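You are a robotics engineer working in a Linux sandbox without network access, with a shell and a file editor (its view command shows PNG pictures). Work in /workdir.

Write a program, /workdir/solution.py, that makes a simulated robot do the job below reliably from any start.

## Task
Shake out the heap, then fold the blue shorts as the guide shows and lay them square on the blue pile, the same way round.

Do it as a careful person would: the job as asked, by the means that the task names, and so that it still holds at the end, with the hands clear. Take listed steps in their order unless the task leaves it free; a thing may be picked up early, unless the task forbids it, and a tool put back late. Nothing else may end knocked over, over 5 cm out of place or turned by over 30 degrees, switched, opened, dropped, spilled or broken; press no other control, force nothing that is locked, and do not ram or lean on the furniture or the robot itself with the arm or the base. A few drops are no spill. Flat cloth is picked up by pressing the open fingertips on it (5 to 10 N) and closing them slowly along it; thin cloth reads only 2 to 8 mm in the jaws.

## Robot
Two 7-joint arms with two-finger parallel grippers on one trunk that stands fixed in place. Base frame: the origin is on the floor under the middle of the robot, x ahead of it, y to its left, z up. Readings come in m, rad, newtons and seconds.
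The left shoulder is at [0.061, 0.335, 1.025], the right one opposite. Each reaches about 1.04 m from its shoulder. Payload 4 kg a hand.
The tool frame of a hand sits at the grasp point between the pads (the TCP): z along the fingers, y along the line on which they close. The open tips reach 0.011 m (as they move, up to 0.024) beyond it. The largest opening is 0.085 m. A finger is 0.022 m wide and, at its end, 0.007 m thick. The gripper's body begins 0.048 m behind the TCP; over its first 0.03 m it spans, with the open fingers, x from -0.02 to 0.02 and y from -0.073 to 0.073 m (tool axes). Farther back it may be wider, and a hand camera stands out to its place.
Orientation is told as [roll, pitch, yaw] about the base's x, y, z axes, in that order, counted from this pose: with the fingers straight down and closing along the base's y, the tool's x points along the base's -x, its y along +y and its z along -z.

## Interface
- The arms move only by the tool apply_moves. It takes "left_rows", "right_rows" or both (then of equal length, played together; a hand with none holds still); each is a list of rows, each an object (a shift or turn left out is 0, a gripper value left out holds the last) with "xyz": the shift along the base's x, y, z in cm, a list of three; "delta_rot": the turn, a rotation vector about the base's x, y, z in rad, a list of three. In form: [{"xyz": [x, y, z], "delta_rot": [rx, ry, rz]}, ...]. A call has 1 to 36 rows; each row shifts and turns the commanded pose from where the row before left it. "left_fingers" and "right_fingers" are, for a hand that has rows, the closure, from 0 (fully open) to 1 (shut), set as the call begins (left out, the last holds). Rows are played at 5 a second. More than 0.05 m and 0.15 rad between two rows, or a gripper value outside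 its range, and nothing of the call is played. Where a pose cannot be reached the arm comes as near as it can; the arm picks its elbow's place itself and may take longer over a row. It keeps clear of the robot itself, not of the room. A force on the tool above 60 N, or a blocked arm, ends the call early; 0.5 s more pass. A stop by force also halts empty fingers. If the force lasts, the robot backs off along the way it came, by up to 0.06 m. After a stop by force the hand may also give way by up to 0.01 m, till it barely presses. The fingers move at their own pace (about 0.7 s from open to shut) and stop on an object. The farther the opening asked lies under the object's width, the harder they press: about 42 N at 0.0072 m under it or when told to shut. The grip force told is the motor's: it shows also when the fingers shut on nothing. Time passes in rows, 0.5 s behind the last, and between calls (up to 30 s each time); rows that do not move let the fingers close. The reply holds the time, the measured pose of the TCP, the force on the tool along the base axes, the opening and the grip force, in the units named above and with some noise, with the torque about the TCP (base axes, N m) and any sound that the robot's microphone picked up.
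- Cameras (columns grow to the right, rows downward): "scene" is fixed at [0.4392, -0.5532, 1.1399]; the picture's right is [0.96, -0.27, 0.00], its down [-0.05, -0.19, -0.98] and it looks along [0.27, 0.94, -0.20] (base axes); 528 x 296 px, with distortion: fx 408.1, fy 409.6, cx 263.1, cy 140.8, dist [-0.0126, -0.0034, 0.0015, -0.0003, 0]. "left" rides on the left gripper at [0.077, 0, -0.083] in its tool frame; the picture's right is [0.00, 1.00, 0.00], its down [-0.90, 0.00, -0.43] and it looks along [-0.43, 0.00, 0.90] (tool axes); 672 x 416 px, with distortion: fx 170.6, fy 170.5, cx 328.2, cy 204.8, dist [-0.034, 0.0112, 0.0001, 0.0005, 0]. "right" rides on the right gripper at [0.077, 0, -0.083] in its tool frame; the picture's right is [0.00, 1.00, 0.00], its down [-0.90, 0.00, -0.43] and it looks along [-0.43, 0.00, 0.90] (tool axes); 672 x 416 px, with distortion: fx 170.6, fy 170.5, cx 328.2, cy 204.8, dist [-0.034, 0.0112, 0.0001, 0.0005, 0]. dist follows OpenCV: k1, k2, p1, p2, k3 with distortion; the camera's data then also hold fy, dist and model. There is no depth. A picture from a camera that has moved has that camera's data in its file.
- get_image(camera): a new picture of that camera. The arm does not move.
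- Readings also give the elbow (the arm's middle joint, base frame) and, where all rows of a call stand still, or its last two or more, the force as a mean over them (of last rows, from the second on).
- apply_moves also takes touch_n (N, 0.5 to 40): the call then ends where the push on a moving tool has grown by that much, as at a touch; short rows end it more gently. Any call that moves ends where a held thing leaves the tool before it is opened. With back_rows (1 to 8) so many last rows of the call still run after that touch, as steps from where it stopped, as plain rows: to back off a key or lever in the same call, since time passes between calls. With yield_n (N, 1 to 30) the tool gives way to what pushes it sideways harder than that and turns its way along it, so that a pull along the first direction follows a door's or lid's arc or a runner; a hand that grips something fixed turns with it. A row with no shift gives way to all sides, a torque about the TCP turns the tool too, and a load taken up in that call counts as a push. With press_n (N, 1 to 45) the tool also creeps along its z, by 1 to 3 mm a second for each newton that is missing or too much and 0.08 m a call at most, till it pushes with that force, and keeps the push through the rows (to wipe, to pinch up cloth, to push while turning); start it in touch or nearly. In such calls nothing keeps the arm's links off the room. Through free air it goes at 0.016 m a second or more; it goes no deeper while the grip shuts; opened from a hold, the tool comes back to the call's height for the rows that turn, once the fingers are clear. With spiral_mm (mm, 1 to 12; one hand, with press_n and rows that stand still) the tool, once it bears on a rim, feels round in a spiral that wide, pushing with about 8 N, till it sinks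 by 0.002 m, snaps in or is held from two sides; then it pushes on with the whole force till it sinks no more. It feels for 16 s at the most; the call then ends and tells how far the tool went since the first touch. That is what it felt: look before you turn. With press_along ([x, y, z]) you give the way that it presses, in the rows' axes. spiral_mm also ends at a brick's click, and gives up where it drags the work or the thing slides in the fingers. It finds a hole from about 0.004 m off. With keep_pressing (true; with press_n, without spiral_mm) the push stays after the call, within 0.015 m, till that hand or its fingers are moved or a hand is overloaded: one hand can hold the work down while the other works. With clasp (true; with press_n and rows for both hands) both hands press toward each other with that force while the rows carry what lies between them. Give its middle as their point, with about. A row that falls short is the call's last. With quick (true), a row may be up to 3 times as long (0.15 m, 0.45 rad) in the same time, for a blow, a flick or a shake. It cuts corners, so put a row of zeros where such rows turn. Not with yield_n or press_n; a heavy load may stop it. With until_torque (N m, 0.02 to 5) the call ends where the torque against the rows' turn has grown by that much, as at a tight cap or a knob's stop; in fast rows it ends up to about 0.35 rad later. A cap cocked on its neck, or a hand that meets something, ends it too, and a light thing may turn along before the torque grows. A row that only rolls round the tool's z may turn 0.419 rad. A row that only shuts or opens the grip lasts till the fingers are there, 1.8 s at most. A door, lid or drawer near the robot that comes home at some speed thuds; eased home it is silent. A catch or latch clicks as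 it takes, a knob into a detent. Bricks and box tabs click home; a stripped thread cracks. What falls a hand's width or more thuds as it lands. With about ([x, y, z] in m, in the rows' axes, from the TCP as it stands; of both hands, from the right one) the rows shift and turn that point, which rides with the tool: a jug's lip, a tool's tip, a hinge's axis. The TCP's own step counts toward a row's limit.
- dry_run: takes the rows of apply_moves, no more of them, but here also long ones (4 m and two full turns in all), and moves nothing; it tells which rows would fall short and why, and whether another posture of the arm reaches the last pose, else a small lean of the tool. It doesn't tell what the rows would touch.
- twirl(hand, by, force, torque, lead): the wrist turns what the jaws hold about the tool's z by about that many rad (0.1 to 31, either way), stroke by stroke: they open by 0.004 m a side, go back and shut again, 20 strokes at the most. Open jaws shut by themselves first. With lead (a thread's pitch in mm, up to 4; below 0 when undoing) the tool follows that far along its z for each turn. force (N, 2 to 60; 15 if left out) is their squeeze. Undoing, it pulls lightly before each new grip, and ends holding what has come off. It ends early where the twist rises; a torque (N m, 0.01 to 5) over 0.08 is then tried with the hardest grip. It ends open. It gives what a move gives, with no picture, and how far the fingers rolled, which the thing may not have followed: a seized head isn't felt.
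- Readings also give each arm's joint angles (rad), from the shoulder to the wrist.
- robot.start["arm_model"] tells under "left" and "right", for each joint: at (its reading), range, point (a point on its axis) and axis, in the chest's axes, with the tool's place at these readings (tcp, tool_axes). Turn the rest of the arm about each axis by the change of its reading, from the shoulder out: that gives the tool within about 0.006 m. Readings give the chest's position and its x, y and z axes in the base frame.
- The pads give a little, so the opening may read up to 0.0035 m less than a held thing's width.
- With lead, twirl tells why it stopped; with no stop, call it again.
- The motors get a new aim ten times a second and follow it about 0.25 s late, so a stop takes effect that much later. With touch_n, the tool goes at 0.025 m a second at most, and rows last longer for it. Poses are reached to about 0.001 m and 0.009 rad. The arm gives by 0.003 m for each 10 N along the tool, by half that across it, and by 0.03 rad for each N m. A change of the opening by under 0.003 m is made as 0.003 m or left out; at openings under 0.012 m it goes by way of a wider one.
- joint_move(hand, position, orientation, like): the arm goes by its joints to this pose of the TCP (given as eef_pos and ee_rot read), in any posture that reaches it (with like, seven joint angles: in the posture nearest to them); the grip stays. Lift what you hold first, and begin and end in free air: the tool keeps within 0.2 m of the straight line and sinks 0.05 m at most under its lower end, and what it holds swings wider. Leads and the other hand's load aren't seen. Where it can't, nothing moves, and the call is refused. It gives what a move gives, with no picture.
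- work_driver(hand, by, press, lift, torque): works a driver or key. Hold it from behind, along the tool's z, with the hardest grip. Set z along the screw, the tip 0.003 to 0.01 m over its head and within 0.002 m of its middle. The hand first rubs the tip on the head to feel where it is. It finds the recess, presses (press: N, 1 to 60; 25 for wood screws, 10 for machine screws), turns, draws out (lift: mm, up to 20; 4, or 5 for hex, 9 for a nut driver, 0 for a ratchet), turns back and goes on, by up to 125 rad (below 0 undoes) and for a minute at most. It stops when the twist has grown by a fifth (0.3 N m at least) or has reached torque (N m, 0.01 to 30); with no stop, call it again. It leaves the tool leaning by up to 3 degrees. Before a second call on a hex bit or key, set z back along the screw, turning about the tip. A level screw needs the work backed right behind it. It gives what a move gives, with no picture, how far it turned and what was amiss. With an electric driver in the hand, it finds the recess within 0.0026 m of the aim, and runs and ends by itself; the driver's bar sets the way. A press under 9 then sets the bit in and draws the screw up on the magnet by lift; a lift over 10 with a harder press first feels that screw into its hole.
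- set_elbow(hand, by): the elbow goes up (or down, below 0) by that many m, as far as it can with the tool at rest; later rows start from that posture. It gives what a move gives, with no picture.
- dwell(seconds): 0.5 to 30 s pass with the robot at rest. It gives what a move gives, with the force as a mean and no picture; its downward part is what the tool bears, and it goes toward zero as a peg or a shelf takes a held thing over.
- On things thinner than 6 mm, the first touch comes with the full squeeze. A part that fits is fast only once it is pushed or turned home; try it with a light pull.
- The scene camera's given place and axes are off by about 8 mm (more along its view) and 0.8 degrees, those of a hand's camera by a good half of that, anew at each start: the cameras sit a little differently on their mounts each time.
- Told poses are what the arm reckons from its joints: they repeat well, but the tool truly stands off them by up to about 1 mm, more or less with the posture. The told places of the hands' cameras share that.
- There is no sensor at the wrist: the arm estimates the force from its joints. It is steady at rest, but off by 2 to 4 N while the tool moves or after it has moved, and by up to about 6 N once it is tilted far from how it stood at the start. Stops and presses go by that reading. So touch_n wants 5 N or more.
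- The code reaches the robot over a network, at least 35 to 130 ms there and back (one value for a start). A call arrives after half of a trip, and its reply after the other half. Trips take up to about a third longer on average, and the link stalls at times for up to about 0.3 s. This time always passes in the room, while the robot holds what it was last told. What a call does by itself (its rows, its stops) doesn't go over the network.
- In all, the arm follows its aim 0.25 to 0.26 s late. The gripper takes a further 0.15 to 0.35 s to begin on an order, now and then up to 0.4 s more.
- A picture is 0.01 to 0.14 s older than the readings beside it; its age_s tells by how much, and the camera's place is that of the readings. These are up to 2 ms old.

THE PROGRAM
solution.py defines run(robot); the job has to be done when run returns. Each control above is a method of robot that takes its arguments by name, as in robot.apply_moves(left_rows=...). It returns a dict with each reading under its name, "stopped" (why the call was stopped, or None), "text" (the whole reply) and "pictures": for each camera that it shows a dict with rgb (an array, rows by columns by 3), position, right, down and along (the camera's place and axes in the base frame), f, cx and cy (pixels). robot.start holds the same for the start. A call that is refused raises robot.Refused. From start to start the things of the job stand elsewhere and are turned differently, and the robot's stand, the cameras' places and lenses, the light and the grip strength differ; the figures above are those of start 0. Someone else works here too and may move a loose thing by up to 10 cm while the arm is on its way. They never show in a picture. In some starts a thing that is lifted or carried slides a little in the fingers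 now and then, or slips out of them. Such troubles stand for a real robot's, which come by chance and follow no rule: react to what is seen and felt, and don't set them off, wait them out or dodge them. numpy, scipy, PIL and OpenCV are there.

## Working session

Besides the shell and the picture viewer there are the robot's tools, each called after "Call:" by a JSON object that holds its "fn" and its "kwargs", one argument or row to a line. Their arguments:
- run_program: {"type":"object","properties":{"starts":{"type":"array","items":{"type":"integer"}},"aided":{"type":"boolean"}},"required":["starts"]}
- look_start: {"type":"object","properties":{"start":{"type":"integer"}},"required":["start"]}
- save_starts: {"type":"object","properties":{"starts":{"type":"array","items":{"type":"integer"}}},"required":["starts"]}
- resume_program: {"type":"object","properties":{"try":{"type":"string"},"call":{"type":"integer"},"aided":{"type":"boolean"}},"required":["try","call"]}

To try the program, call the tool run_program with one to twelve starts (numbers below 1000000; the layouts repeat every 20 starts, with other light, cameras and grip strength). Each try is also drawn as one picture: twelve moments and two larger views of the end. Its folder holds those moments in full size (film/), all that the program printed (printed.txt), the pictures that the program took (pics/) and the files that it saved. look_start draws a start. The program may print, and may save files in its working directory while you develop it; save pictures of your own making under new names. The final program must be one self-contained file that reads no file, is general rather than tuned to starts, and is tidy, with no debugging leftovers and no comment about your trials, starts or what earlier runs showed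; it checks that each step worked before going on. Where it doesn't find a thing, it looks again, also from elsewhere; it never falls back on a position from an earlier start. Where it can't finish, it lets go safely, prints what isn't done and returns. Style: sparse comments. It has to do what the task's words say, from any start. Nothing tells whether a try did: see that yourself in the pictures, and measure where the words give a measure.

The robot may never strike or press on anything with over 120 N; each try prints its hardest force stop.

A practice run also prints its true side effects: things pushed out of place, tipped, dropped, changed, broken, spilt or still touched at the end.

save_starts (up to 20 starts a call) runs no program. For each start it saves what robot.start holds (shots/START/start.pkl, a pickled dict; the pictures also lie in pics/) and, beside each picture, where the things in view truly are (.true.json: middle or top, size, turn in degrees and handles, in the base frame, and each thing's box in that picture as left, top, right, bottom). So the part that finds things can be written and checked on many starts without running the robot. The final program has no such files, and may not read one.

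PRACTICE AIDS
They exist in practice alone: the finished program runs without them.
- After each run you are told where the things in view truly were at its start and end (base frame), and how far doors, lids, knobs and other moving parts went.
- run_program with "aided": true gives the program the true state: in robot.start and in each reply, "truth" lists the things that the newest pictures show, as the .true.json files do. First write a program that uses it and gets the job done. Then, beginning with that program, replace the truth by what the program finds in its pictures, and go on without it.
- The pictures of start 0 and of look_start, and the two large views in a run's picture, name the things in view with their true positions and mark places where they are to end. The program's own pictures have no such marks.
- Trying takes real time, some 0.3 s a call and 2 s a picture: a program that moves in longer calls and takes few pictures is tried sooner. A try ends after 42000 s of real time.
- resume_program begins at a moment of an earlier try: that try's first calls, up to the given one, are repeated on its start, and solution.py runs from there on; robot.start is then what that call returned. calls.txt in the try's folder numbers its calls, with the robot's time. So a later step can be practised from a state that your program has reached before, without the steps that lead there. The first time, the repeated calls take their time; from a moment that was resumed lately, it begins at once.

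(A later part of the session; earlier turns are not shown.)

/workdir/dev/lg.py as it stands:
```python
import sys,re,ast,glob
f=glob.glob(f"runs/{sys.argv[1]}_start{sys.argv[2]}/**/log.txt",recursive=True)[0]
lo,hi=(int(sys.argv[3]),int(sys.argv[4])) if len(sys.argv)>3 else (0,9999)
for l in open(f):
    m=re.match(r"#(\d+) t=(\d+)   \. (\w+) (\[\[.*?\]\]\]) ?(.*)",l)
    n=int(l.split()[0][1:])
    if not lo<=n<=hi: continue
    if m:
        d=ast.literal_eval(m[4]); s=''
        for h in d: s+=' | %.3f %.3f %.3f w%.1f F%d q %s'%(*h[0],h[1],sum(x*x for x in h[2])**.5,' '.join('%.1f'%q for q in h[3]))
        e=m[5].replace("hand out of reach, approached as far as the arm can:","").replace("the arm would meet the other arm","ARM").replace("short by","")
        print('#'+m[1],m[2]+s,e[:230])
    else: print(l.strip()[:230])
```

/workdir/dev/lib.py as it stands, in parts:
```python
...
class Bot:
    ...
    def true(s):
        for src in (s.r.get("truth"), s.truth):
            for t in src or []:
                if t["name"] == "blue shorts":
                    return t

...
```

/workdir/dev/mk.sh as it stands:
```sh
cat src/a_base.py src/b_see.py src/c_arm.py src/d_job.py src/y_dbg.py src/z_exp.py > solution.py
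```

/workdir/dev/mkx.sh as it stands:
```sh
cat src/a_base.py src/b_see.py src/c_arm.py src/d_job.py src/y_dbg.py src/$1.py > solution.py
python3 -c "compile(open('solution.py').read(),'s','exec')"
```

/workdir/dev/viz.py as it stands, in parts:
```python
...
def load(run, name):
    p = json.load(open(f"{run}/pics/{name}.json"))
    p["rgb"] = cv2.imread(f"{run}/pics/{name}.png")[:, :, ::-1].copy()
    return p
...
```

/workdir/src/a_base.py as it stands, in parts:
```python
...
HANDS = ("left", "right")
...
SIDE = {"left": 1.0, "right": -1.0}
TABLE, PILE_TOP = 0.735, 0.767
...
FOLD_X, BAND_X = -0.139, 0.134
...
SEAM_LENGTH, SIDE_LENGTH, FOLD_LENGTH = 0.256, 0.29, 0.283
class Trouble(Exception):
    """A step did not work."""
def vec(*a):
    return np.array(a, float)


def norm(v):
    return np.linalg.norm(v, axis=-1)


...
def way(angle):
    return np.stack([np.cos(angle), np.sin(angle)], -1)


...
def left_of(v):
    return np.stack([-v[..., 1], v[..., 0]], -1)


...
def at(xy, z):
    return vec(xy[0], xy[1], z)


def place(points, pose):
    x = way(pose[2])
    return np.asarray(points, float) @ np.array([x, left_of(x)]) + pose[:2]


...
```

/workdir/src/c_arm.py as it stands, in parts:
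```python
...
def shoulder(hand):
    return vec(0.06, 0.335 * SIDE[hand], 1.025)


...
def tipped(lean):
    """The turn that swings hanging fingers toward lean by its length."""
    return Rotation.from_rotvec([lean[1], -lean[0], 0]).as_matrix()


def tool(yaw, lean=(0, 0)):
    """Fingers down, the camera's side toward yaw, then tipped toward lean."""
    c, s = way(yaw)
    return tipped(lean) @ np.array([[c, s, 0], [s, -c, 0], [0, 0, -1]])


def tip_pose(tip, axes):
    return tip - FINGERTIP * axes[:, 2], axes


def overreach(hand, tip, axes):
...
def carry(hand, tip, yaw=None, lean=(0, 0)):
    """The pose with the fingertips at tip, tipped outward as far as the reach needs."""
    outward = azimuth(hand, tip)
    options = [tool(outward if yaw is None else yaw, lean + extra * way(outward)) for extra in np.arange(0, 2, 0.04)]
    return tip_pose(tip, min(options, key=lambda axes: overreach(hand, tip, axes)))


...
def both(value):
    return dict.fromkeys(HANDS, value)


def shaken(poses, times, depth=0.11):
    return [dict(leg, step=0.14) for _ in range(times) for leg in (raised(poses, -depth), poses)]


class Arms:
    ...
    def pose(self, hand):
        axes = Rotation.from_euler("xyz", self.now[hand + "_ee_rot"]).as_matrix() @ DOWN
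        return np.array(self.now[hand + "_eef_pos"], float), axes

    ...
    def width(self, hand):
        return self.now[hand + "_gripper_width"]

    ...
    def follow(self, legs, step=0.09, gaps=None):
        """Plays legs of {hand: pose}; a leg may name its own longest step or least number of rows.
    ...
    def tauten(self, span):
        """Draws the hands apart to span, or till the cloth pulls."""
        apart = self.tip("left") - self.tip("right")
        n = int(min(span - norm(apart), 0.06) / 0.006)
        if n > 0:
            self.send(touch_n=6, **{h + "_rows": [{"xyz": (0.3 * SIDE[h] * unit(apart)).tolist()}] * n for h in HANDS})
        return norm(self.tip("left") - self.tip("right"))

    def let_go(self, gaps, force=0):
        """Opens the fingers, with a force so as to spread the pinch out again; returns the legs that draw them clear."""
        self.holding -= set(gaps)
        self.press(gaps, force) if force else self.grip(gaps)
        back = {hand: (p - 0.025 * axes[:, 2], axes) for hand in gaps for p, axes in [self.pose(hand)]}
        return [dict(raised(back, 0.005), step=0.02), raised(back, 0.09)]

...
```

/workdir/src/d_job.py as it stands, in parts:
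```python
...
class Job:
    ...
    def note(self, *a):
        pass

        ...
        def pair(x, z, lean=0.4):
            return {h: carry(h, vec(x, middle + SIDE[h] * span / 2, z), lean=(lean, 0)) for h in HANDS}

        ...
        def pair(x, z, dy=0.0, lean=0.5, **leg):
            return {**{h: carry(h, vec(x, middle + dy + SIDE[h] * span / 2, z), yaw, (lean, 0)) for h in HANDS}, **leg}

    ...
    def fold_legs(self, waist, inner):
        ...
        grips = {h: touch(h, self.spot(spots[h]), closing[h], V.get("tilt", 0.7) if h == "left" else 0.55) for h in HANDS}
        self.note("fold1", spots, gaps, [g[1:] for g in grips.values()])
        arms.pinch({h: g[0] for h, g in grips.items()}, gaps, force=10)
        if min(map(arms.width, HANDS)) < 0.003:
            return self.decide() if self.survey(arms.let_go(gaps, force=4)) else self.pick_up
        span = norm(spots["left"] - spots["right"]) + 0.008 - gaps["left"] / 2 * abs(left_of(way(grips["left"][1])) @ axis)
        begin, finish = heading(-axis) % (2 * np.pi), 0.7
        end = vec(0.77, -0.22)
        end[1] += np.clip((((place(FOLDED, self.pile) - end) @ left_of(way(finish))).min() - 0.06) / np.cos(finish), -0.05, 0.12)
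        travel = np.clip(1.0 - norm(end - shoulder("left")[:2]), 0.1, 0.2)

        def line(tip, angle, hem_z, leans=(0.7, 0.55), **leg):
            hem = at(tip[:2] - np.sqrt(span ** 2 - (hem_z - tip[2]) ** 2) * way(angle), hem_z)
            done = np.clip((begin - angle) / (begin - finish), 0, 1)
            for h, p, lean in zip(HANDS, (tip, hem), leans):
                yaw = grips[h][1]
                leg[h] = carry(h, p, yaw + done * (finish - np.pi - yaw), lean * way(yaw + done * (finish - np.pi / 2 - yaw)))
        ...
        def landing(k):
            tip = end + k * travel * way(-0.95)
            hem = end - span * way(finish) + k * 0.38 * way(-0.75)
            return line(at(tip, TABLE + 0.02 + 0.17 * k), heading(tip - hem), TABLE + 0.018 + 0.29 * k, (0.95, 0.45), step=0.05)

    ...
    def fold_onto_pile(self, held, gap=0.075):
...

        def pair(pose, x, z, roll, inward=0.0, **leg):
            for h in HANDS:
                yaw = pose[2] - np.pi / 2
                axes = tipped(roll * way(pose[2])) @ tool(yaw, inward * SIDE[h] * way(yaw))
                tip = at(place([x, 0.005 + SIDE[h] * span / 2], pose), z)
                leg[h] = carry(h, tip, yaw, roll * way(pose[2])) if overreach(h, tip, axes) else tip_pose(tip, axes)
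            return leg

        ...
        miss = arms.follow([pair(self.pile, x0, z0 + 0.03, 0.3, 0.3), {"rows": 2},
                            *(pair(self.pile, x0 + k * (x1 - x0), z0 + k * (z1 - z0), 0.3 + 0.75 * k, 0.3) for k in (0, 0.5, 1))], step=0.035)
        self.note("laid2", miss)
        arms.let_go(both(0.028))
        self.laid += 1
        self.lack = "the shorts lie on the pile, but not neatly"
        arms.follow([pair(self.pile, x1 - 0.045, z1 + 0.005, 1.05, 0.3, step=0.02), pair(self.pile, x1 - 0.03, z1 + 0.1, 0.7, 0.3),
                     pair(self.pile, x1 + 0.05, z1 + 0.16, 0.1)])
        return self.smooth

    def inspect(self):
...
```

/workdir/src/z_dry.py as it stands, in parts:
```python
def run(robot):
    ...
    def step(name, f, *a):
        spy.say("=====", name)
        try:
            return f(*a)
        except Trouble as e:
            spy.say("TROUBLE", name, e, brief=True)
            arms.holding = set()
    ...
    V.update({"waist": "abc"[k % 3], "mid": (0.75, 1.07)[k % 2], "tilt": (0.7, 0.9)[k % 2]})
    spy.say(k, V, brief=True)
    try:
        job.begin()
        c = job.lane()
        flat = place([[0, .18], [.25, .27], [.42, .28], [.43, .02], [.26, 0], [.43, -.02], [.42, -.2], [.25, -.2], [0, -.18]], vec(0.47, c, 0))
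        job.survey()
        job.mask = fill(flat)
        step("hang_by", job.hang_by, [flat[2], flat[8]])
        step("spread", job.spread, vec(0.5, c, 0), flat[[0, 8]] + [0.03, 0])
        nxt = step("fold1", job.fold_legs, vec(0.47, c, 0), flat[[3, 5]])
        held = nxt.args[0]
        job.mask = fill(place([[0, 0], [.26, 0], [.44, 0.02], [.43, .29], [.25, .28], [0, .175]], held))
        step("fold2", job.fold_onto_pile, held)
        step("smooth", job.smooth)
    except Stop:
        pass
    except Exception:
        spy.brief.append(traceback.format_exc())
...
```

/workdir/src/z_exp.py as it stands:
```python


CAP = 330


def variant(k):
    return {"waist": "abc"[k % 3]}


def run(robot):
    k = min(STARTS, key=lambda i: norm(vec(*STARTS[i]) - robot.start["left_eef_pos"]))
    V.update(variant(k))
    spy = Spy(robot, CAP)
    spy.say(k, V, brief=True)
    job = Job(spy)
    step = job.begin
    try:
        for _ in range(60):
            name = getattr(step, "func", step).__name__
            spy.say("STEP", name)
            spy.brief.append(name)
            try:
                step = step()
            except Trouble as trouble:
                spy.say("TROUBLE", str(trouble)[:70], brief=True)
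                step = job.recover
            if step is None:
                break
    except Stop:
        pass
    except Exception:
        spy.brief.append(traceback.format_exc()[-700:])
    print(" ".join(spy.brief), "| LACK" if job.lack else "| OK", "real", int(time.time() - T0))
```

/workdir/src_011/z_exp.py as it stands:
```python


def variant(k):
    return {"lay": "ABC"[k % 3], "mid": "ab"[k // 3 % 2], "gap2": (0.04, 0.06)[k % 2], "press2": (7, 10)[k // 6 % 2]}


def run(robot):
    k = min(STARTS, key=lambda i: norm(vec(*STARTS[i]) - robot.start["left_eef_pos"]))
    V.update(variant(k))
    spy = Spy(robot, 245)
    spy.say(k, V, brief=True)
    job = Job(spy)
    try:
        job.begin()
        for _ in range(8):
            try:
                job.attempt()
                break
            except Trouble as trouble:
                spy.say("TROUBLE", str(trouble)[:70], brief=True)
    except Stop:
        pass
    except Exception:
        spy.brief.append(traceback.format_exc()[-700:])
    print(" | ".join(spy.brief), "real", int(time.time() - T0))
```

```bash
cd /workdir && for s in 0 2 16 19 17; do echo "--- $s"; python3 dev/lg.py 017 $s | grep -E "\['|fold1|fold2 p|pile p|TROUB| F[0-9][0-9] " | cut -c1-330; done; sed -n 1,200p src/z_pin.py
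```

```text
--- 0
#4 t=19 pile p0 [0.691, -0.013, 0.405] 1.0
#6 t=22 pile p1 [0.694, -0.012, 0.408] 1.0
#15 t=48 pile p2 [0.694, -0.012, 0.409] 1.0
#23 t=68 pile p3 [0.694, -0.012, 0.408] 1.0
#23 t=68 ===== fold1
#23 t=68 fold1 p3 {'left': [0.494, -0.44], 'right': [0.878, -0.44]} {'left': 0.06, 'right': 0.085} [[-0.81, 0.513], [0.022, 0.332]]
#33 t=92 pile p5 [0.689, 0.004, 0.371] 1.0
#33 t=92 fold2 p5 [0.775, -0.207, 3.842] [[0.58, -0.371], [0.749, -0.597]] [0.173, 0.283, 0.441, 1.005]
--- 2
#4 t=18 pile p0 [0.667, 0.086, 0.118] 1.0
#6 t=21 pile p1 [0.671, 0.082, 0.118] 1.0
#15 t=44 pile p2 [0.671, 0.081, 0.118] 1.0
#23 t=66 pile p3 [0.671, 0.082, 0.117] 1.0
#23 t=66 ===== fold1
#23 t=66 fold1 p3 {'left': [0.494, -0.36], 'right': [0.878, -0.36]} {'left': 0.06, 'right': 0.085} [[-0.813, 0.508], [0.019, 0.324]]
#29 81 | 0.761 -0.101 0.779 w0.0 F12 q 0.3 1.2 -0.2 1.3 1.1 -0.3 1.0 | 0.481 -0.342 0.773 w0.0 F1 q 0.9 0.9 1.0 2.2 -1.3 0.3 -1.4 
#33 t=89 pile p5 [0.659, 0.101, 0.09] 0.967
#33 t=89 fold2 p5 [0.777, -0.083, 3.842] [[0.58, -0.248], [0.751, -0.473]] [0.174, 0.282, 0.44, 1.005]
#40 107 | 0.542 0.216 0.814 w0.0 F1 q -0.4 1.3 -0.9 2.5 -0.2 -1.5 2.3 | 0.539 -0.025 0.794 w0.0 F1 q 0.6 1.0 -0.1 2.3 -0.2 -1.3 -1.7 ['left  row 18 (row 18: joint 4 at its end (1 is at the shoulder);  0.03 m and 0.052 rad)']
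#43 110 | 0.542 0.216 0.813 w27.9 F3 q -0.5 1.4 -1.0 2.5 -0.2 -1.5 2.4 | 0.528 -0.025 0.796 w27.9 F4 q 0.6 1.0 -0.2 2.3 -0.3 -1.3 -1.7 ['left  row 1 (row 1: joint 4 at its end (1 is at the shoulder);  0.017 m and 0.07 rad)']
#44 112 | 0.537 0.215 0.824 w27.9 F1 q -0.6 1.8 -1.5 2.5 -0.4 -1.7 3.0 | 0.521 -0.026 0.847 w27.9 F2 q 0.5 0.7 -0.2 2.3 -0.3 -0.8 -1.6 ['left  row 1 (row 1: joint 4 at its end (1 is at the shoulder);  0.039 m and 0.105 rad)']
#45 116 | 0.560 0.214 0.892 w27.9 F1 q -0.6 0.9 -1.4 2.1 -1.5 -0.9 3.1 | 0.576 -0.017 0.926 w27.9 F1 q 1.0 0.6 0.7 1.6 -0.6 0.8 -1.6 ['left  row 2 (row 2: joint 7 at its end (1 is at the shoulder);  0.027 m and 0.157 rad)']
--- 16
#4 t=18 pile p0 [0.669, -0.043, -0.24] 1.0
#6 t=21 pile p1 [0.664, -0.04, -0.239] 1.0
#15 t=47 pile p2 [0.664, -0.04, -0.238] 1.0
#23 t=68 pile p3 [0.664, -0.04, -0.24] 1.0
#23 t=68 ===== fold1
#23 t=68 fold1 p3 {'left': [0.494, -0.44], 'right': [0.878, -0.44]} {'left': 0.06, 'right': 0.085} [[-0.81, 0.513], [0.022, 0.332]]
#29 85 | 0.761 -0.185 0.778 w0.0 F10 q 0.3 1.3 -0.4 1.1 1.0 -0.0 1.2 | 0.480 -0.429 0.775 w0.0 F3 q 0.6 0.8 0.8 2.3 -1.8 0.2 -0.7 
#33 t=92 pile p5 [0.65, -0.018, -0.261] 1.0
#33 t=92 fold2 p5 [0.777, -0.167, 3.842] [[0.579, -0.333], [0.752, -0.556]] [0.171, 0.282, 0.442, 1.005]
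--- 19
#4 t=18 pile p0 [0.667, 0.049, -0.169] 1.0
#6 t=20 pile p1 [0.674, 0.053, -0.159] 1.0
#15 t=44 pile p2 [0.674, 0.053, -0.16] 1.0
#23 t=64 pile p3 [0.673, 0.052, -0.159] 1.0
#23 t=64 ===== fold1
#23 t=64 fold1 p3 {'left': [0.494, -0.389], 'right': [0.878, -0.389]} {'left': 0.06, 'right': 0.085} [[-0.481, 0.858], [-0.016, 0.321]]
#29 79 | 0.758 -0.111 0.778 w0.0 F11 q 0.3 1.2 -0.3 1.3 1.1 -0.2 1.0 | 0.474 -0.355 0.771 w0.0 F2 q 0.8 0.8 0.9 2.3 -1.4 0.2 -1.3 
#33 t=87 pile p5 [0.661, 0.074, -0.19] 1.0
#33 t=87 fold2 p5 [0.774, -0.092, 3.842] [[0.578, -0.258], [0.748, -0.482]] [0.171, 0.281, 0.44, 1.006]
--- 17
#4 t=19 pile p0 [0.635, 0.007, -0.018] 1.0
#6 t=21 pile p1 [0.632, 0.008, -0.024] 1.0
#15 t=44 pile p2 [0.632, 0.008, -0.028] 1.0
#23 t=65 pile p3 [0.633, 0.008, -0.024] 1.0
#23 t=65 ===== fold1
#23 t=65 fold1 p3 {'left': [0.494, -0.426], 'right': [0.878, -0.426]} {'left': 0.06, 'right': 0.085} [[-0.503, 0.839], [-0.011, 0.319]]
#29 80 | 0.759 -0.130 0.777 w0.0 F10 q 0.3 1.2 -0.2 1.2 1.1 -0.2 0.9 | 0.475 -0.376 0.774 w0.0 F2 q 0.6 0.7 0.7 2.3 -1.0 0.0 -1.7 
#33 t=87 pile p5 [0.618, 0.027, -0.023] 1.0
#33 t=87 fold2 p5 [0.775, -0.112, 3.842] [[0.58, -0.276], [0.748, -0.502]] [0.173, 0.281, 0.44, 1.005]
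#40 105 | 0.523 0.153 0.819 w0.0 F2 q -0.1 1.1 -0.6 2.5 -0.2 -1.4 2.0 | 0.511 -0.085 0.815 w0.0 F3 q 0.7 0.9 0.0 2.5 -0.3 -1.2 -1.9 ['left  row 17 (row 17: joint 4 at its end (1 is at the shoulder);  0.009 m and 0.017 rad)']
#43 108 | 0.522 0.153 0.818 w28.1 F3 q -0.2 1.2 -0.8 2.5 -0.2 -1.4 2.1 | 0.493 -0.084 0.811 w28.1 F2 q 0.7 1.0 0.0 2.5 -0.3 -1.3 -1.9 ['left  row 1 (row 1: joint 4 at its end (1 is at the shoulder);  0.019 m and 0.07 rad)']
#44 110 | 0.520 0.153 0.822 w28.1 F0 q -0.4 1.3 -1.1 2.5 -0.3 -1.5 2.4 | 0.476 -0.084 0.856 w28.1 F4 q 0.7 0.6 -0.0 2.5 -0.4 -0.9 -1.8 ['left  row 1 (row 1: joint 4 at its end (1 is at the shoulder);  0.045 m and 0.122 rad)']
#45 113 | 0.538 0.152 0.894 w28.1 F0 q -0.4 0.7 -1.1 2.1 -1.6 -0.7 3.1 | 0.526 -0.082 0.928 w28.1 F2 q 1.1 0.5 0.8 1.8 -0.5 0.6 -1.6 ['left  row 2 (row 2: joint 7 at its end (1 is at the shoulder);  0.024 m and 0.157 rad)']


def side_views(job):
    arms = job.arms
    c = job.pile
    arms.follow([{"left": station(0.45), "right": station(c[1])}], gaps=dict.fromkeys(HANDS, OPENING))
    arms.look("right")
    job.note("placed")
    arms.follow([{"left": (vec(0.5, c[1] + 0.30, 0.85), tool(-1.0, 0.9 * way(-1.0))), "right": (vec(0.5, c[1] - 0.30, 0.85), tool(1.0, 0.9 * way(1.0)))}])
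    arms.look("right"); arms.look("left")
    t = [t for t in job.arms.robot.truth if t["name"] == "blue shorts"][0]
    print("top", t["top_z"], "corners", local(np.array(t["corners"])[:, :2], c).round(3).tolist(), "own", local(np.array(t["own_corners"])[:, :2], c).round(3).tolist())


def run(robot):
    spy = Spy(robot, 1e9)
    job = self = Job(spy)
    arms = job.arms
    try:
        job.find_pile("left")
        job.look("right")
        held = vec(0.783, -0.088, 3.842)
        folded, ends, misfit = plan_fold(job.mask, held)
        across = unit(ends[0] - ends[1])
        spots = {"left": ends[0] - 0.028 * across, "right": ends[1] + 0.032 * across}
        poses = {h: touch(h, job.spot(p), way(folded[2]))[0] for h, p in spots.items()}
        gap = 0.075
        arms.pinch(poses, dict.fromkeys(HANDS, gap), press=10)
        w = lambda: [round(arms.now[h + "_gripper_width"] * 1e3, 1) for h in HANDS]
        print("closed", w())
        aside = {h: local(p, folded)[1] + 0.004 * SIDE[h] for h, p in spots.items()}

        def pair(pose, x, z, lean, **leg):
            return {**{h: carry(h, at(place([x, aside[h]], pose), z), pose[2] - np.pi / 2, lean * way(pose[2])) for h in HANDS}, **leg}

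        hang = pair(folded, FOLD_X, 1.08, 0.0)
        arms.follow([pair(folded, FOLD_X, 0.85, 0.0, step=0.04), hang, *shaken(hang, 1, 0.05), pair(self.pile, 0.1, 1.08, 0.3)], step=0.07)
        print("lifted", w())
        self.note("hang2")
        x0, x1, z0, z1 = BAND_X + 0.04, FOLD_X + gap / 2 - 0.014, PILE_TOP + 0.235, PILE_TOP + 0.018
        arms.follow([pair(self.pile, x0, z0 + 0.03, 0.3), {"rows": 2},
                     *(pair(self.pile, x0 + k * (x1 - x0), z0 + k * (z1 - z0), 0.3 + 0.8 * k) for k in (0, 0.5, 1))], step=0.035)
        self.note("laid2")
        print("laid", w(), [local(arms.tip(h)[:2], self.pile).round(3) for h in HANDS], arms.now["text"][-200:] if "reach" in arms.now["text"] else "")
        arms.holding.clear()
        arms.grip(dict.fromkeys(HANDS, 0.028))
        back = {h: (arms.pose(h)[0] - at(0.055 * way(self.pile[2]), -0.005), arms.pose(h)[1]) for h in HANDS}
        arms.follow([dict(back, step=0.02), raised(back, 0.12)])
        def tell(tag):
            spy.get_image(camera="scene")
            t = [t for t in spy.truth if t["name"] == "blue shorts"][0]
            print(tag, t["top_z"], [c[2] for c in t["own_corners"]], t["neck"][2], round(spy.r["clock"]))
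        tell("laid")
        arms.follow([{h: carry(h, at(place([-0.05, 0.15 * SIDE[h]], self.pile), 0.92), self.pile[2] - 0.4 * SIDE[h]) for h in HANDS}], gaps=dict.fromkeys(HANDS, 0.0))
        for L, R in (([0.122, 0.148], [0.035, -0.14]), ([-0.122, 0.135], [0.128, -0.005]), ([-0.122, 0.06], [-0.122, -0.12]), ([-0.04, 0.14], [-0.04, -0.12]), ([0.04, 0.14], [-0.122, -0.04])):
            pts = {"left": place(L, self.pile), "right": place(R, self.pile)}
            poses = {h: carry(h, at(p, PILE_TOP + 0.012), None, 0.35 * way(-SIDE[h] * 1.2)) for h, p in pts.items()}
            miss = arms.follow([raised(poses, 0.06), dict(poses, step=0.025), {"rows": 2}, dict(raised(poses, 0.06), step=0.04)], gaps=dict.fromkeys(HANDS, 0.0))
            tell("pat %.3f" % miss)
        side_views(job)
    except Trouble as t:
        print("TROUBLE", t)
    print("real", int(time.time() - T0))
```

```bash
cd /workdir && cat > dev/t_el.py <<'EOF'
import json,glob,pickle
import numpy as np
ns={}; exec(open('src/a_base.py').read()+open('src/b_see.py').read()+open('src/c_arm.py').read(),ns); globals().update(ns)
st=pickle.load(open('shots/0/start.pkl','rb'))
print([j['range'] for j in st['arm_model']['left']['joints']] if 'joints' in st['arm_model']['left'] else st['arm_model']['left'])
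for lean,clip in ((1.05,0),(1.05,0.15),(1.05,0.3),(0.95,0.15),(0.9,0.0)):
  out=[]
  for i in range(20):
    t=json.load(open(glob.glob(f'/workdir/shots/{i}/pics/*scene*.true.json')[0]))
    t=t if isinstance(t,list) else t.get('things',t)
    p=[x for x in t if x['name'].startswith('folded')][0]
    pile=vec(*p['centre'][:2],np.radians(p['yaw']+90))
    x1=FOLD_X+0.0375-0.012
    s=np.clip(-place([x1-0.3,0],pile)[1]/0.33,-clip,clip)
    d=[]
    for x,z,r in ((x1,0.785,lean),(x1-0.042,0.795,lean-0.1)):
        dd=[]
        for h in HANDS:
            yaw=pile[2]-np.pi/2
            axes=tipped(r*way(pile[2]))@tool(yaw,s*way(yaw))
            tip=at(place([x,0.005+SIDE[h]*0.113],pile),z)
            dd.append(norm(tip-0.33*axes[:,2]-shoulder(h)))
        d.append(min(dd))
    out.append(d)
  out=np.array(out); print(lean,clip,(out[:,0]*1000).round().astype(int).tolist(),(out[:,1]*1000).round().astype(int).tolist())
print(np.sqrt(.421**2+.314**2+2*.421*.314*np.cos([2.4,2.5,2.53])))
EOF
python3 dev/t_el.py
```

```text
{'at': [0.12462, 0.15673, 0.64822, 1.52455, -0.0925, 1.49103, -2.61834], 'range': [[-3.05433, 3.05433], [-2.19911, 2.19911], [-3.05433, 3.05433], [0.03491, 2.53073], [-3.05433, 3.05433], [-2.04204, 2.04204], [-3.05433, 3.05433]], 'point': [[0.06, 0.33, -0.1284], [0.0607, 0.3353, 0.0], [0.094, 0.3376, 0.2078], [0.1297, 0.328, 0.415], [0.3127, 0.4266, 0.398], [0.4041, 0.4794, 0.3897], [0.4042, 0.4796, 0.2222]], 'axis': [[0.0, 0.0, -1.0], [0.1243, 0.9922, 0.0], [0.1548, -0.0194, 0.9878], [-0.4926, 0.8652, 0.0942], [0.8626, 0.4997, -0.0786], [-0.5011, 0.8654, 0.0022], [-0.0002, 0.0024, -1.0]], 'slides': [False, False, False, False, False, False, False], 'tcp': [0.4042, 0.48, 0.0802], 'tool_axes': [[-1.0, -0.0016, 0.0002], [-0.0016, 1.0, 0.0024], [-0.0002, 0.0024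, -1.0]]}
1.05 0 [322, 281, 282, 305, 311, 302, 292, 285, 296, 281, 281, 315, 304, 283, 272, 308, 309, 280, 314, 258] [292, 258, 259, 284, 285, 282, 263, 257, 272, 253, 250, 290, 280, 258, 248, 288, 280, 257, 291, 227]
1.05 0.15 [318, 294, 305, 300, 302, 301, 316, 314, 309, 309, 299, 322, 287, 307, 303, 302, 303, 288, 311, 279] [287, 271, 284, 281, 283, 281, 288, 292, 287, 287, 269, 300, 268, 284, 281, 282, 286, 266, 289, 250]
1.05 0.3 [330, 294, 305, 300, 302, 301, 309, 313, 309, 301, 303, 322, 287, 307, 303, 302, 303, 288, 311, 312] [298, 271, 284, 281, 283, 281, 289, 292, 287, 279, 286, 300, 268, 284, 281, 282, 286, 266, 289, 284]
0.95 0.15 [330, 300, 310, 304, 305, 305, 326, 319, 316, 314, 309, 329, 290, 313, 309, 308, 305, 294, 318, 288] [305, 282, 293, 289, 290, 289, 303, 302, 298, 297, 285, 311, 275, 295, 291, 291, 291, 276, 300, 265]
0.9 0.0 [342, 291, 292, 312, 321, 310, 310, 300, 308, 296, 300, 330, 310, 297, 284, 317, 327, 290, 325, 276] [320, 275, 276, 299, 308, 296, 289, 281, 291, 277, 278, 312, 298, 279, 267, 303, 306, 274, 309, 254]
[0.28439225 0.25303012 0.24366657]
```

```bash
cd /workdir && python3 - <<'EOF'
s=open('src/d_job.py').read()
old=s[s.index("        def pair(pose, x, z, roll, inward=0.0, **leg):"):s.index("        return self.smooth\n")]
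new='''        def pair(pose, x, z, roll, **leg):
            yaw = pose[2] - np.pi / 2
            # The wrists stay before the middle of the trunk, where the elbows need to bend least.
            aslant = roll * np.clip(-3 * place([-0.4, 0], pose)[1], -0.2, 0.2)
            axes = tipped(roll * way(pose[2])) @ tool(yaw, aslant * way(yaw))
            for h in HANDS:
                tip = at(place([x, 0.005 + SIDE[h] * span / 2], pose), z)
                leg[h] = carry(h, tip, yaw, roll * way(pose[2])) if overreach(h, tip, axes) else tip_pose(tip, axes)
            return leg

        arms.follow([pair(lying, 0.0, 0.85, 0.0, step=0.04), pair(lying, 0.0, 1.08, 0.0)], step=0.07)
        span = arms.tauten(FOLD_LENGTH - 0.06 + 0.006)
        arms.follow([*shaken(pair(lying, 0.0, 1.08, 0.0), 1, 0.05), pair(self.pile, 0.1, 1.08, 0.3)], step=0.07)
        self.note("hang2", span, [arms.width(h) * 1000 for h in HANDS])
        if min(map(arms.width, HANDS)) < 0.0048:
            raise Trouble("a leg dropped out of the fingers")
        x0, x1, z0, z1 = BAND_X + 0.04, FOLD_X + gap / 2 - 0.012, PILE_TOP + 0.235, PILE_TOP + 0.018
        miss = arms.follow([pair(self.pile, x0, z0 + 0.03, 0.3), {"rows": 2},
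                            *(pair(self.pile, x0 + k * (x1 - x0), z0 + k * (z1 - z0), 0.3 + 0.72 * k) for k in (0, 0.5, 1))], step=0.035)
        self.note("laid2", miss)
        arms.let_go(both(0.028))
        self.laid += 1
        self.lack = "the shorts lie on the pile, but not neatly"
        arms.follow([pair(self.pile, x1 - 0.042, z1 + 0.006, 0.94, step=0.02), pair(self.pile, x1 - 0.03, z1 + 0.1, 0.6),
                     pair(self.pile, x1 + 0.05, z1 + 0.16, 0.1)])
'''
s=s.replace(old,new)
s=s.replace("left_of(way(finish))).min() - 0.06)","left_of(way(finish))).min() - 0.075)").replace("(0.95, 0.45), step=0.05)","(0.78, 0.45), step=0.05)")
open('src/d_job.py','w').write(s)
s=open('src/z_dry.py').read()
s=s.replace('''        step("hang_by", job.hang_by, [flat[2], flat[8]])
        step("spread", job.spread, vec(0.5, c, 0), flat[[0, 8]] + [0.03, 0])
''','')
open('src/z_dry.py','w').write(s)
EOF
sh dev/mkx.sh z_dry && python3 dev/mock.py 5
```

```text
#0 t=0 5 {'waist': 'c', 'mid': 1.07, 'tilt': 0.9}
@2
@18
@51
50.800000000000004
```

Call:
{"fn": "run_program", "kwargs": {
  "starts": [0,2,3,16,19,17]
}}

```text
start 0: the program ran to its end; ended at 107 s after 38 calls; force stops 0; side effects: none; picture: runs/018_start0/film.png
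truly, at the start (base frame, m): blue shorts middle [0.641, 0.435, 0.767], its own corners (two of the hem, then the upper outer ends) [[0.619, 0.484, 0.736], [0.604, 0.354, 0.736], [0.617, 0.365, 0.763], [0.591, 0.42, 0.737]], the middle of its top edge [0.672, 0.358, 0.803], 21% lying open; folded blue shorts middle [0.688, -0.013, 0.759], turned -66.0 degrees; folded blue shorts middle [0.669, -0.005, 0.743], turned -67.0 degrees
truly, at the end (base frame, m): blue shorts middle [0.641, 0.435, 0.767], its own corners (two of the hem, then the upper outer ends) [[0.619, 0.484, 0.736], [0.604, 0.354, 0.736], [0.617, 0.365, 0.763], [0.591, 0.42, 0.737]], the middle of its top edge [0.672, 0.358, 0.803], 21% lying open; folded blue shorts middle [0.688, -0.013, 0.759], turned -66.0 degrees; folded blue shorts middle [0.669, -0.005, 0.743], turned -67.0 degrees
#0 t=0 0 {'waist': 'a', 'mid': 0.75, 'tilt': 0.7}
@21
@42
@107

start 2: the program ran to its end; ended at 85 s after 37 calls; force stops 0; side effects: none; picture: runs/018_start2/film.png
truly, at the start (base frame, m): blue shorts middle [0.641, 0.435, 0.767], its own corners (two of the hem, then the upper outer ends) [[0.62, 0.484, 0.736], [0.604, 0.354, 0.736], [0.617, 0.365, 0.763], [0.591, 0.42, 0.737]], the middle of its top edge [0.672, 0.358, 0.803], 21% lying open; folded blue shorts middle [0.668, 0.08, 0.759], turned -83.0 degrees; folded blue shorts middle [0.659, 0.079, 0.743], turned -84.0 degrees
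truly, at the end (base frame, m): blue shorts middle [0.641, 0.435, 0.767], its own corners (two of the hem, then the upper outer ends) [[0.62, 0.484, 0.736], [0.604, 0.354, 0.736], [0.617, 0.365, 0.763], [0.591, 0.42, 0.737]], the middle of its top edge [0.672, 0.358, 0.803], 21% lying open; folded blue shorts middle [0.666, 0.086, 0.759], turned -84.0 degrees; folded blue shorts middle [0.659, 0.08, 0.743], turned -84.0 degrees
#0 t=0 2 {'waist': 'c', 'mid': 0.75, 'tilt': 0.7}
@21
@41
@84

start 3: the program ran to its end; ended at 91 s after 37 calls; force stops 0; side effects: none; picture: runs/018_start3/film.png
truly, at the start (base frame, m): blue shorts middle [0.641, 0.435, 0.767], its own corners (two of the hem, then the upper outer ends) [[0.619, 0.484, 0.736], [0.604, 0.354, 0.736], [0.617, 0.365, 0.763], [0.591, 0.42, 0.737]], the middle of its top edge [0.672, 0.358, 0.803], 21% lying open; folded blue shorts middle [0.653, -0.045, 0.759], turned -97.0 degrees; folded blue shorts middle [0.642, -0.041, 0.743], turned -98.0 degrees
truly, at the end (base frame, m): blue shorts middle [0.641, 0.435, 0.767], its own corners (two of the hem, then the upper outer ends) [[0.619, 0.484, 0.736], [0.604, 0.354, 0.736], [0.617, 0.365, 0.763], [0.591, 0.42, 0.737]], the middle of its top edge [0.672, 0.358, 0.803], 21% lying open; folded blue shorts middle [0.651, -0.04, 0.759], turned -98.0 degrees; folded blue shorts middle [0.642, -0.041, 0.743], turned -99.0 degrees
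#0 t=0 3 {'waist': 'a', 'mid': 1.07, 'tilt': 0.9}
@21
@44
@90

start 16: the program ran to its end; ended at 90 s after 37 calls; force stops 0; side effects: none; picture: runs/018_start16/film.png
truly, at the start (base frame, m): blue shorts middle [0.641, 0.435, 0.767], its own corners (two of the hem, then the upper outer ends) [[0.62, 0.484, 0.736], [0.604, 0.354, 0.736], [0.617, 0.365, 0.763], [0.591, 0.42, 0.737]], the middle of its top edge [0.672, 0.358, 0.803], 21% lying open; folded blue shorts middle [0.666, -0.045, 0.759], turned -103.0 degrees; folded blue shorts middle [0.66, -0.038, 0.743], turned -104.0 degrees
truly, at the end (base frame, m): blue shorts middle [0.641, 0.435, 0.767], its own corners (two of the hem, then the upper outer ends) [[0.62, 0.484, 0.736], [0.604, 0.354, 0.736], [0.617, 0.365, 0.763], [0.591, 0.42, 0.737]], the middle of its top edge [0.672, 0.358, 0.803], 21% lying open; folded blue shorts middle [0.66, -0.035, 0.759], turned -105.0 degrees; folded blue shorts middle [0.658, -0.034, 0.743], turned -106.0 degrees
#0 t=0 16 {'waist': 'b', 'mid': 0.75, 'tilt': 0.7}
@22
@45
@89

start 19: the program ran to its end; ended at 86 s after 37 calls; force stops 0; side effects: none; picture: runs/018_start19/film.png
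truly, at the start (base frame, m): blue shorts middle [0.641, 0.435, 0.767], its own corners (two of the hem, then the upper outer ends) [[0.619, 0.484, 0.736], [0.604, 0.354, 0.736], [0.617, 0.365, 0.763], [0.591, 0.42, 0.737]], the middle of its top edge [0.672, 0.358, 0.803], 21% lying open; folded blue shorts middle [0.659, 0.049, 0.759], turned -99.0 degrees; folded blue shorts middle [0.65, 0.054, 0.743], turned -100.0 degrees
truly, at the end (base frame, m): blue shorts middle [0.641, 0.435, 0.767], its own corners (two of the hem, then the upper outer ends) [[0.619, 0.484, 0.736], [0.604, 0.354, 0.736], [0.617, 0.365, 0.763], [0.591, 0.42, 0.737]], the middle of its top edge [0.672, 0.358, 0.803], 21% lying open; folded blue shorts middle [0.658, 0.053, 0.759], turned -100.0 degrees; folded blue shorts middle [0.65, 0.054, 0.743], turned -100.0 degrees
#0 t=0 19 {'waist': 'b', 'mid': 1.07, 'tilt': 0.9}
@21
@42
@86

start 17: the program ran to its end; ended at 87 s after 37 calls; force stops 0; side effects: none; picture: runs/018_start17/film.png
truly, at the start (base frame, m): blue shorts middle [0.641, 0.435, 0.767], its own corners (two of the hem, then the upper outer ends) [[0.62, 0.484, 0.736], [0.604, 0.354, 0.736], [0.617, 0.365, 0.763], [0.591, 0.42, 0.737]], the middle of its top edge [0.672, 0.358, 0.803], 21% lying open; folded blue shorts middle [0.631, 0.004, 0.759], turned -91.0 degrees; folded blue shorts middle [0.62, -0.002, 0.743], turned -92.0 degrees
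truly, at the end (base frame, m): blue shorts middle [0.641, 0.435, 0.767], its own corners (two of the hem, then the upper outer ends) [[0.62, 0.484, 0.736], [0.604, 0.354, 0.736], [0.617, 0.365, 0.763], [0.591, 0.42, 0.737]], the middle of its top edge [0.672, 0.358, 0.803], 21% lying open; folded blue shorts middle [0.629, 0.007, 0.759], turned -91.0 degrees; folded blue shorts middle [0.62, -0.002, 0.743], turned -92.0 degrees
#0 t=0 17 {'waist': 'c', 'mid': 1.07, 'tilt': 0.9}
@22
@43
@86
```

```bash
cd /workdir && python3 dev/lg.py 018 0 | cut -c1-330 | sed -n '10,60p'; for s in 2 3 16 19 17; do echo "--- $s"; python3 dev/lg.py 018 $s | grep -E "\['|TROUB| F([7-9]|[0-9][0-9]) |^#2[3-7] " | cut -c1-300; done
```

```text
#6 t=21 survey p1 0.076
#6 t=21 ===== fold1
#6 t=21 fold1 p1 {'left': [0.494, -0.44], 'right': [0.878, -0.44]} {'left': 0.06, 'right': 0.085} [[-0.81, 0.513], [0.022, 0.332]]
#7 24 | 0.490 -0.435 0.767 w60.4 F1 q 1.1 1.3 -0.1 0.7 0.6 0.5 -0.7 | 0.874 -0.439 0.767 w85.1 F2 q -0.1 1.2 0.3 0.9 -0.6 0.6 0.6 
#8 25 | 0.490 -0.435 0.768 w60.4 F2 q 1.1 1.3 -0.1 0.7 0.6 0.5 -0.7 | 0.874 -0.439 0.768 w85.1 F2 q -0.1 1.2 0.3 0.9 -0.6 0.6 0.6 
#9 27 | 0.491 -0.435 0.768 w0.0 F2 q 1.1 1.3 -0.1 0.7 0.6 0.5 -0.7 | 0.873 -0.439 0.768 w0.0 F0 q -0.1 1.2 0.3 0.9 -0.6 0.6 0.6 
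#10 30 | 0.613 -0.170 1.135 w0.0 F3 q 0.4 0.7 -0.8 1.0 0.6 0.9 0.5 | 0.766 -0.513 1.135 w0.0 F4 q 0.1 0.7 0.8 0.8 -0.5 1.2 -0.7 
#11 t=30 hang1 p2
#12 35 | 0.759 -0.243 0.771 w0.0 F2 q 0.4 1.5 -0.9 0.7 1.1 0.5 1.4 | 0.480 -0.485 0.773 w0.0 F2 q -0.0 0.7 0.2 2.2 -1.0 -0.2 -1.3 
#13 36 | 0.759 -0.244 0.770 w30.0 F2 q 0.4 1.5 -0.9 0.7 1.1 0.5 1.4 | 0.480 -0.485 0.773 w30.0 F2 q 0.0 0.7 0.2 2.2 -1.0 -0.2 -1.2 
#14 39 | 0.748 -0.230 0.877 w30.0 F3 q 0.4 1.3 -0.9 0.8 1.0 0.6 1.4 | 0.473 -0.477 0.885 w30.0 F1 q 0.7 0.6 1.2 2.2 -0.9 0.4 -1.4 
#15 42 | 0.540 0.018 1.161 w85.1 F1 q 0.7 0.5 0.2 0.8 0.0 1.7 -0.6 | 0.539 -0.421 1.159 w85.1 F2 q -0.1 0.3 0.2 1.2 -0.1 1.5 0.3 
#16 t=42 pile p3 [0.694, -0.011, 0.411] 1.0
#16 t=42     true []
#16 t=42 survey p3 0.076
#16 t=42 ===== fold2
#16 t=42 fold2 p3 [0.774, -0.223, 3.842] [[0.577, -0.389], [0.748, -0.613]] [0.171, 0.282, 0.44, 1.006]
#17 44 | 0.591 -0.408 0.766 w75.2 F2 q 1.0 1.4 -0.0 0.6 0.2 0.5 -0.2 | 0.730 -0.588 0.766 w75.2 F1 q -0.2 1.2 0.4 0.7 -0.3 1.2 -0.4 
#18 46 | 0.591 -0.408 0.766 w75.2 F2 q 1.0 1.4 -0.0 0.6 0.2 0.5 -0.2 | 0.730 -0.588 0.766 w75.2 F1 q -0.2 1.2 0.4 0.7 -0.3 1.2 -0.4 
#19 47 | 0.591 -0.408 0.766 w0.0 F1 q 1.0 1.4 -0.0 0.6 0.2 0.5 -0.2 | 0.730 -0.588 0.766 w0.0 F1 q -0.2 1.2 0.4 0.7 -0.3 1.2 -0.4 
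#20 49 | 0.582 -0.394 1.092 w0.0 F2 q 0.9 0.9 -0.1 0.7 0.1 0.6 -0.1 | 0.721 -0.584 1.099 w0.0 F1 q -0.3 0.8 0.4 0.6 -0.3 1.4 -0.4 
#21 53 | 0.731 0.133 1.098 w0.0 F3 q 0.4 0.8 -0.1 0.7 0.3 1.4 0.8 | 0.819 -0.076 1.097 w0.0 F1 q 0.4 0.8 0.4 0.6 -0.4 1.1 -1.3 
#22 t=53 hang2 p4 0.225 [8.0, 8.0]
#23 58 | 0.527 0.050 0.796 w0.0 F1 q 1.7 1.4 1.1 2.1 0.6 -0.1 -0.7 | 0.616 -0.157 0.795 w0.0 F2 q 0.6 1.0 0.2 2.3 -0.1 -1.1 -1.7 
#24 t=58 laid2 p5 0.002
#25 60 | 0.526 0.050 0.796 w27.7 F3 q 1.7 1.4 1.1 2.1 0.6 -0.1 -0.7 | 0.616 -0.157 0.795 w28.1 F3 q 0.6 1.0 0.2 2.3 -0.1 -1.1 -1.7 
#26 70 | 0.582 0.068 0.961 w28.1 F2 q 0.0 1.3 -1.9 1.2 -1.6 -2.0 3.1 | 0.676 -0.135 0.966 w28.1 F0 q 0.3 0.8 0.1 0.9 -0.0 1.3 -1.4 ['left  row 7 (row 7: joint 7 at its end (1 is at the shoulder);  0.007 m and 0.035 rad)']
#26 t=70 ===== smooth
#27 72 | 0.587 0.107 0.950 w0.0 F1 q -0.1 1.2 -1.6 1.1 -1.9 -1.8 2.5 | 0.708 -0.169 0.949 w0.0 F1 q 0.0 1.1 -0.8 0.6 0.7 1.6 -0.2 
#28 75 | 0.746 0.178 0.858 w0.0 F1 q -0.3 1.4 -1.7 0.9 -1.8 -1.5 2.8 | 0.776 -0.127 0.858 w0.0 F2 q -0.1 1.2 -0.9 0.6 0.6 1.2 -0.1 
#29 78 | 0.528 0.066 0.858 w0.0 F3 q -0.3 1.4 -1.7 1.7 -1.7 -1.3 2.2 | 0.811 0.009 0.855 w0.0 F0 q 0.1 1.3 -0.9 0.6 0.7 1.0 -0.1 
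#30 81 | 0.601 0.103 0.857 w0.0 F2 q -0.4 1.4 -1.7 1.5 -1.7 -1.4 2.4 | 0.802 0.033 0.856 w0.0 F1 q 0.2 1.3 -1.0 0.6 0.7 1.0 -0.1 
#31 84 | 0.667 0.137 0.858 w0.0 F2 q -0.4 1.4 -1.7 1.3 -1.8 -1.4 2.5 | 0.625 -0.172 0.859 w0.0 F2 q -0.4 1.0 -1.0 1.5 0.6 0.9 -0.3 
#32 87 | 0.559 -0.007 0.857 w0.0 F2 q -0.1 1.4 -1.7 1.5 -1.7 -1.3 2.3 | 0.703 -0.143 0.859 w0.0 F2 q -0.2 1.1 -0.9 1.1 0.6 1.0 -0.2 
#33 88 | 0.561 -0.014 0.979 w0.0 F2 q 0.2 1.2 -1.6 0.9 -1.9 -1.8 2.6 | 0.703 -0.137 0.979 w0.0 F1 q 0.2 1.0 -0.5 0.6 0.4 1.5 -0.1 
#34 91 | 0.541 0.019 1.161 w85.1 F1 q 0.2 0.8 -1.4 0.8 -2.0 -1.9 2.1 | 0.541 -0.420 1.161 w85.1 F1 q -0.6 0.3 -0.5 1.2 0.1 1.5 0.1 
#35 107 | 0.540 0.018 1.161 w85.1 F2 q 0.8 0.5 0.3 0.8 -0.1 1.7 -0.5 | 0.542 -0.420 1.161 w85.1 F2 q -0.6 0.3 -0.5 1.2 0.1 1.5 0.1 
#38 t=107 placed p8 [-0.01, -0.017, -0.009, -0.014, -0.006, -0.013, -0.011, -0.011] 1.0
--- 2
#23 59 | 0.528 0.190 0.795 w0.0 F3 q 1.6 1.5 1.2 2.4 0.4 -0.5 -0.2 | 0.550 -0.035 0.796 w0.0 F1 q 1.0 1.0 0.4 2.3 -0.3 -1.0 -2.1 
#24 t=59 laid2 p5 0.001
#25 60 | 0.528 0.191 0.796 w27.9 F4 q 1.6 1.5 1.2 2.4 0.4 -0.5 -0.2 | 0.550 -0.035 0.796 w27.9 F1 q 1.0 1.0 0.4 2.3 -0.3 -1.0 -2.1 
#26 65 | 0.592 0.199 0.964 w27.9 F1 q 0.2 0.6 -0.2 1.3 0.1 1.1 1.1 | 0.614 -0.026 0.965 w27.9 F2 q 0.6 0.8 0.2 1.0 -0.2 1.3 -1.9 
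#26 t=65 ===== smooth
#27 67 | 0.605 0.232 0.950 w0.0 F1 q 0.3 0.6 0.1 1.2 -0.1 1.2 0.1 | 0.634 -0.066 0.950 w0.0 F2 q 0.1 1.0 -1.0 0.8 0.8 1.6 -0.4 
--- 3
#23 61 | 0.545 0.099 0.794 w0.0 F2 q 0.8 1.0 0.1 2.3 -0.7 -1.1 1.5 | 0.512 -0.123 0.794 w0.0 F1 q 1.3 1.0 0.6 2.4 -0.6 -0.8 -2.2 
#24 t=61 laid2 p5 0.002
#25 62 | 0.545 0.099 0.795 w27.6 F3 q 0.8 0.9 0.1 2.3 -0.7 -1.1 1.5 | 0.512 -0.123 0.794 w27.9 F1 q 1.3 1.0 0.6 2.4 -0.6 -0.8 -2.2 
#26 68 | 0.611 0.091 0.964 w27.9 F1 q 0.8 0.8 0.9 1.2 -0.6 1.3 1.7 | 0.577 -0.133 0.965 w27.9 F0 q 0.7 0.6 0.6 1.3 -0.3 1.2 -1.8 
#26 t=68 ===== smooth
#27 70 | 0.632 0.122 0.950 w0.0 F1 q 0.8 1.0 1.1 1.0 -0.8 1.6 0.4 | 0.586 -0.175 0.950 w0.0 F2 q -0.2 0.9 -1.1 1.2 0.8 1.4 -0.5 
--- 16
#23 63 | 0.565 0.115 0.794 w0.0 F3 q 0.9 1.0 0.2 2.3 -0.6 -1.0 1.4 | 0.503 -0.103 0.795 w0.0 F3 q 1.3 1.1 0.6 2.4 -0.7 -0.8 -2.3 
#24 t=63 laid2 p5 0.001
#25 64 | 0.564 0.115 0.795 w28.1 F5 q 0.9 1.0 0.2 2.3 -0.6 -1.0 1.4 | 0.503 -0.103 0.795 w28.1 F3 q 1.3 1.1 0.6 2.4 -0.7 -0.8 -2.3 
#26 69 | 0.627 0.101 0.964 w28.1 F2 q 0.7 0.7 0.6 1.1 -0.4 1.3 1.7 | 0.566 -0.117 0.965 w28.1 F1 q 0.8 0.6 0.7 1.4 -0.4 1.2 -1.9 
#26 t=69 ===== smooth
#27 71 | 0.650 0.128 0.949 w0.0 F1 q 0.6 0.9 0.8 0.9 -0.6 1.5 0.3 | 0.571 -0.162 0.951 w0.0 F1 q -0.2 0.8 -1.0 1.3 0.6 1.4 -0.5 
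--- 19
#23 61 | 0.564 0.193 0.794 w0.0 F3 q 0.9 1.0 0.5 2.4 -0.4 -1.0 1.1 | 0.523 -0.028 0.795 w0.0 F2 q 1.4 1.0 0.5 2.2 -0.7 -0.7 -2.1 
#24 t=61 laid2 p5 0.003
#25 62 | 0.564 0.194 0.795 w28.1 F4 q 0.9 1.0 0.5 2.4 -0.4 -1.0 1.1 | 0.523 -0.029 0.795 w27.6 F2 q 1.4 1.0 0.5 2.2 -0.7 -0.7 -2.1 
#26 66 | 0.628 0.185 0.964 w28.1 F3 q 0.4 0.7 0.2 1.2 -0.1 1.2 1.6 | 0.588 -0.039 0.965 w28.1 F2 q 0.9 0.8 0.7 1.1 -0.4 1.3 -2.0 
#26 t=66 ===== smooth
#27 68 | 0.650 0.213 0.950 w0.0 F3 q 0.4 0.8 0.6 1.0 -0.4 1.4 0.2 | 0.596 -0.083 0.950 w0.0 F2 q 0.1 0.9 -0.9 1.0 0.7 1.5 -0.4 
--- 17
#23 60 | 0.503 0.129 0.794 w0.0 F1 q 0.4 1.1 -0.7 2.4 2.2 1.6 -1.3 | 0.498 -0.096 0.796 w0.0 F2 q 1.2 1.0 0.4 2.4 -0.6 -0.9 -2.1 
#24 t=60 laid2 p5 0.003
#25 61 | 0.502 0.128 0.795 w28.1 F3 q 0.4 1.1 -0.7 2.4 2.2 1.6 -1.3 | 0.498 -0.096 0.796 w28.1 F2 q 1.2 1.0 0.4 2.4 -0.6 -0.9 -2.1 
#26 66 | 0.568 0.131 0.965 w28.1 F1 q -0.2 0.9 -1.3 1.3 1.0 1.5 0.5 | 0.560 -0.094 0.965 w28.1 F1 q 0.9 0.6 0.7 1.4 -0.4 1.2 -1.7 
#26 t=66 ===== smooth
#27 68 | 0.585 0.162 0.950 w0.0 F2 q -0.2 0.9 -1.1 1.2 0.8 1.4 -0.5 | 0.577 -0.138 0.950 w0.0 F1 q -0.1 0.8 -1.0 1.2 0.7 1.4 -0.5 
```

```bash
cd /workdir && sed -i 's/left_of(way(finish))).min() - 0.075)/left_of(way(finish))).min() - 0.085)/' src/d_job.py && python3 - <<'EOF'
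s=open('/workdir/src/z_exp.py').read()
s=s.replace('''    return {"waist": "abc"[k % 3]}''','''    return {"waist": "abc"[k % 3], "mid": (0.75, 1.07)[k % 2], "tilt": (0.7, 0.9)[k % 2]}''').replace("CAP = 330","CAP = 300")
open('/workdir/src/z_exp.py','w').write(s)
EOF
sh dev/mk.sh && python3 dev/mock.py 5 x | cut -c1-1500
```

```text
#0 t=0 5 {'waist': 'c', 'mid': 1.07, 'tilt': 0.9} begin pick_up shake_out @48 spread @63 spread @78 spread @93 hang_by @108 spread @123 spread @138 spread @153 hang_by @168 spread @183 spread @198 spread @212 pick_up shake_out @263 spread @278 spread @293 spread | LACK real 7
304.20000000000016
```

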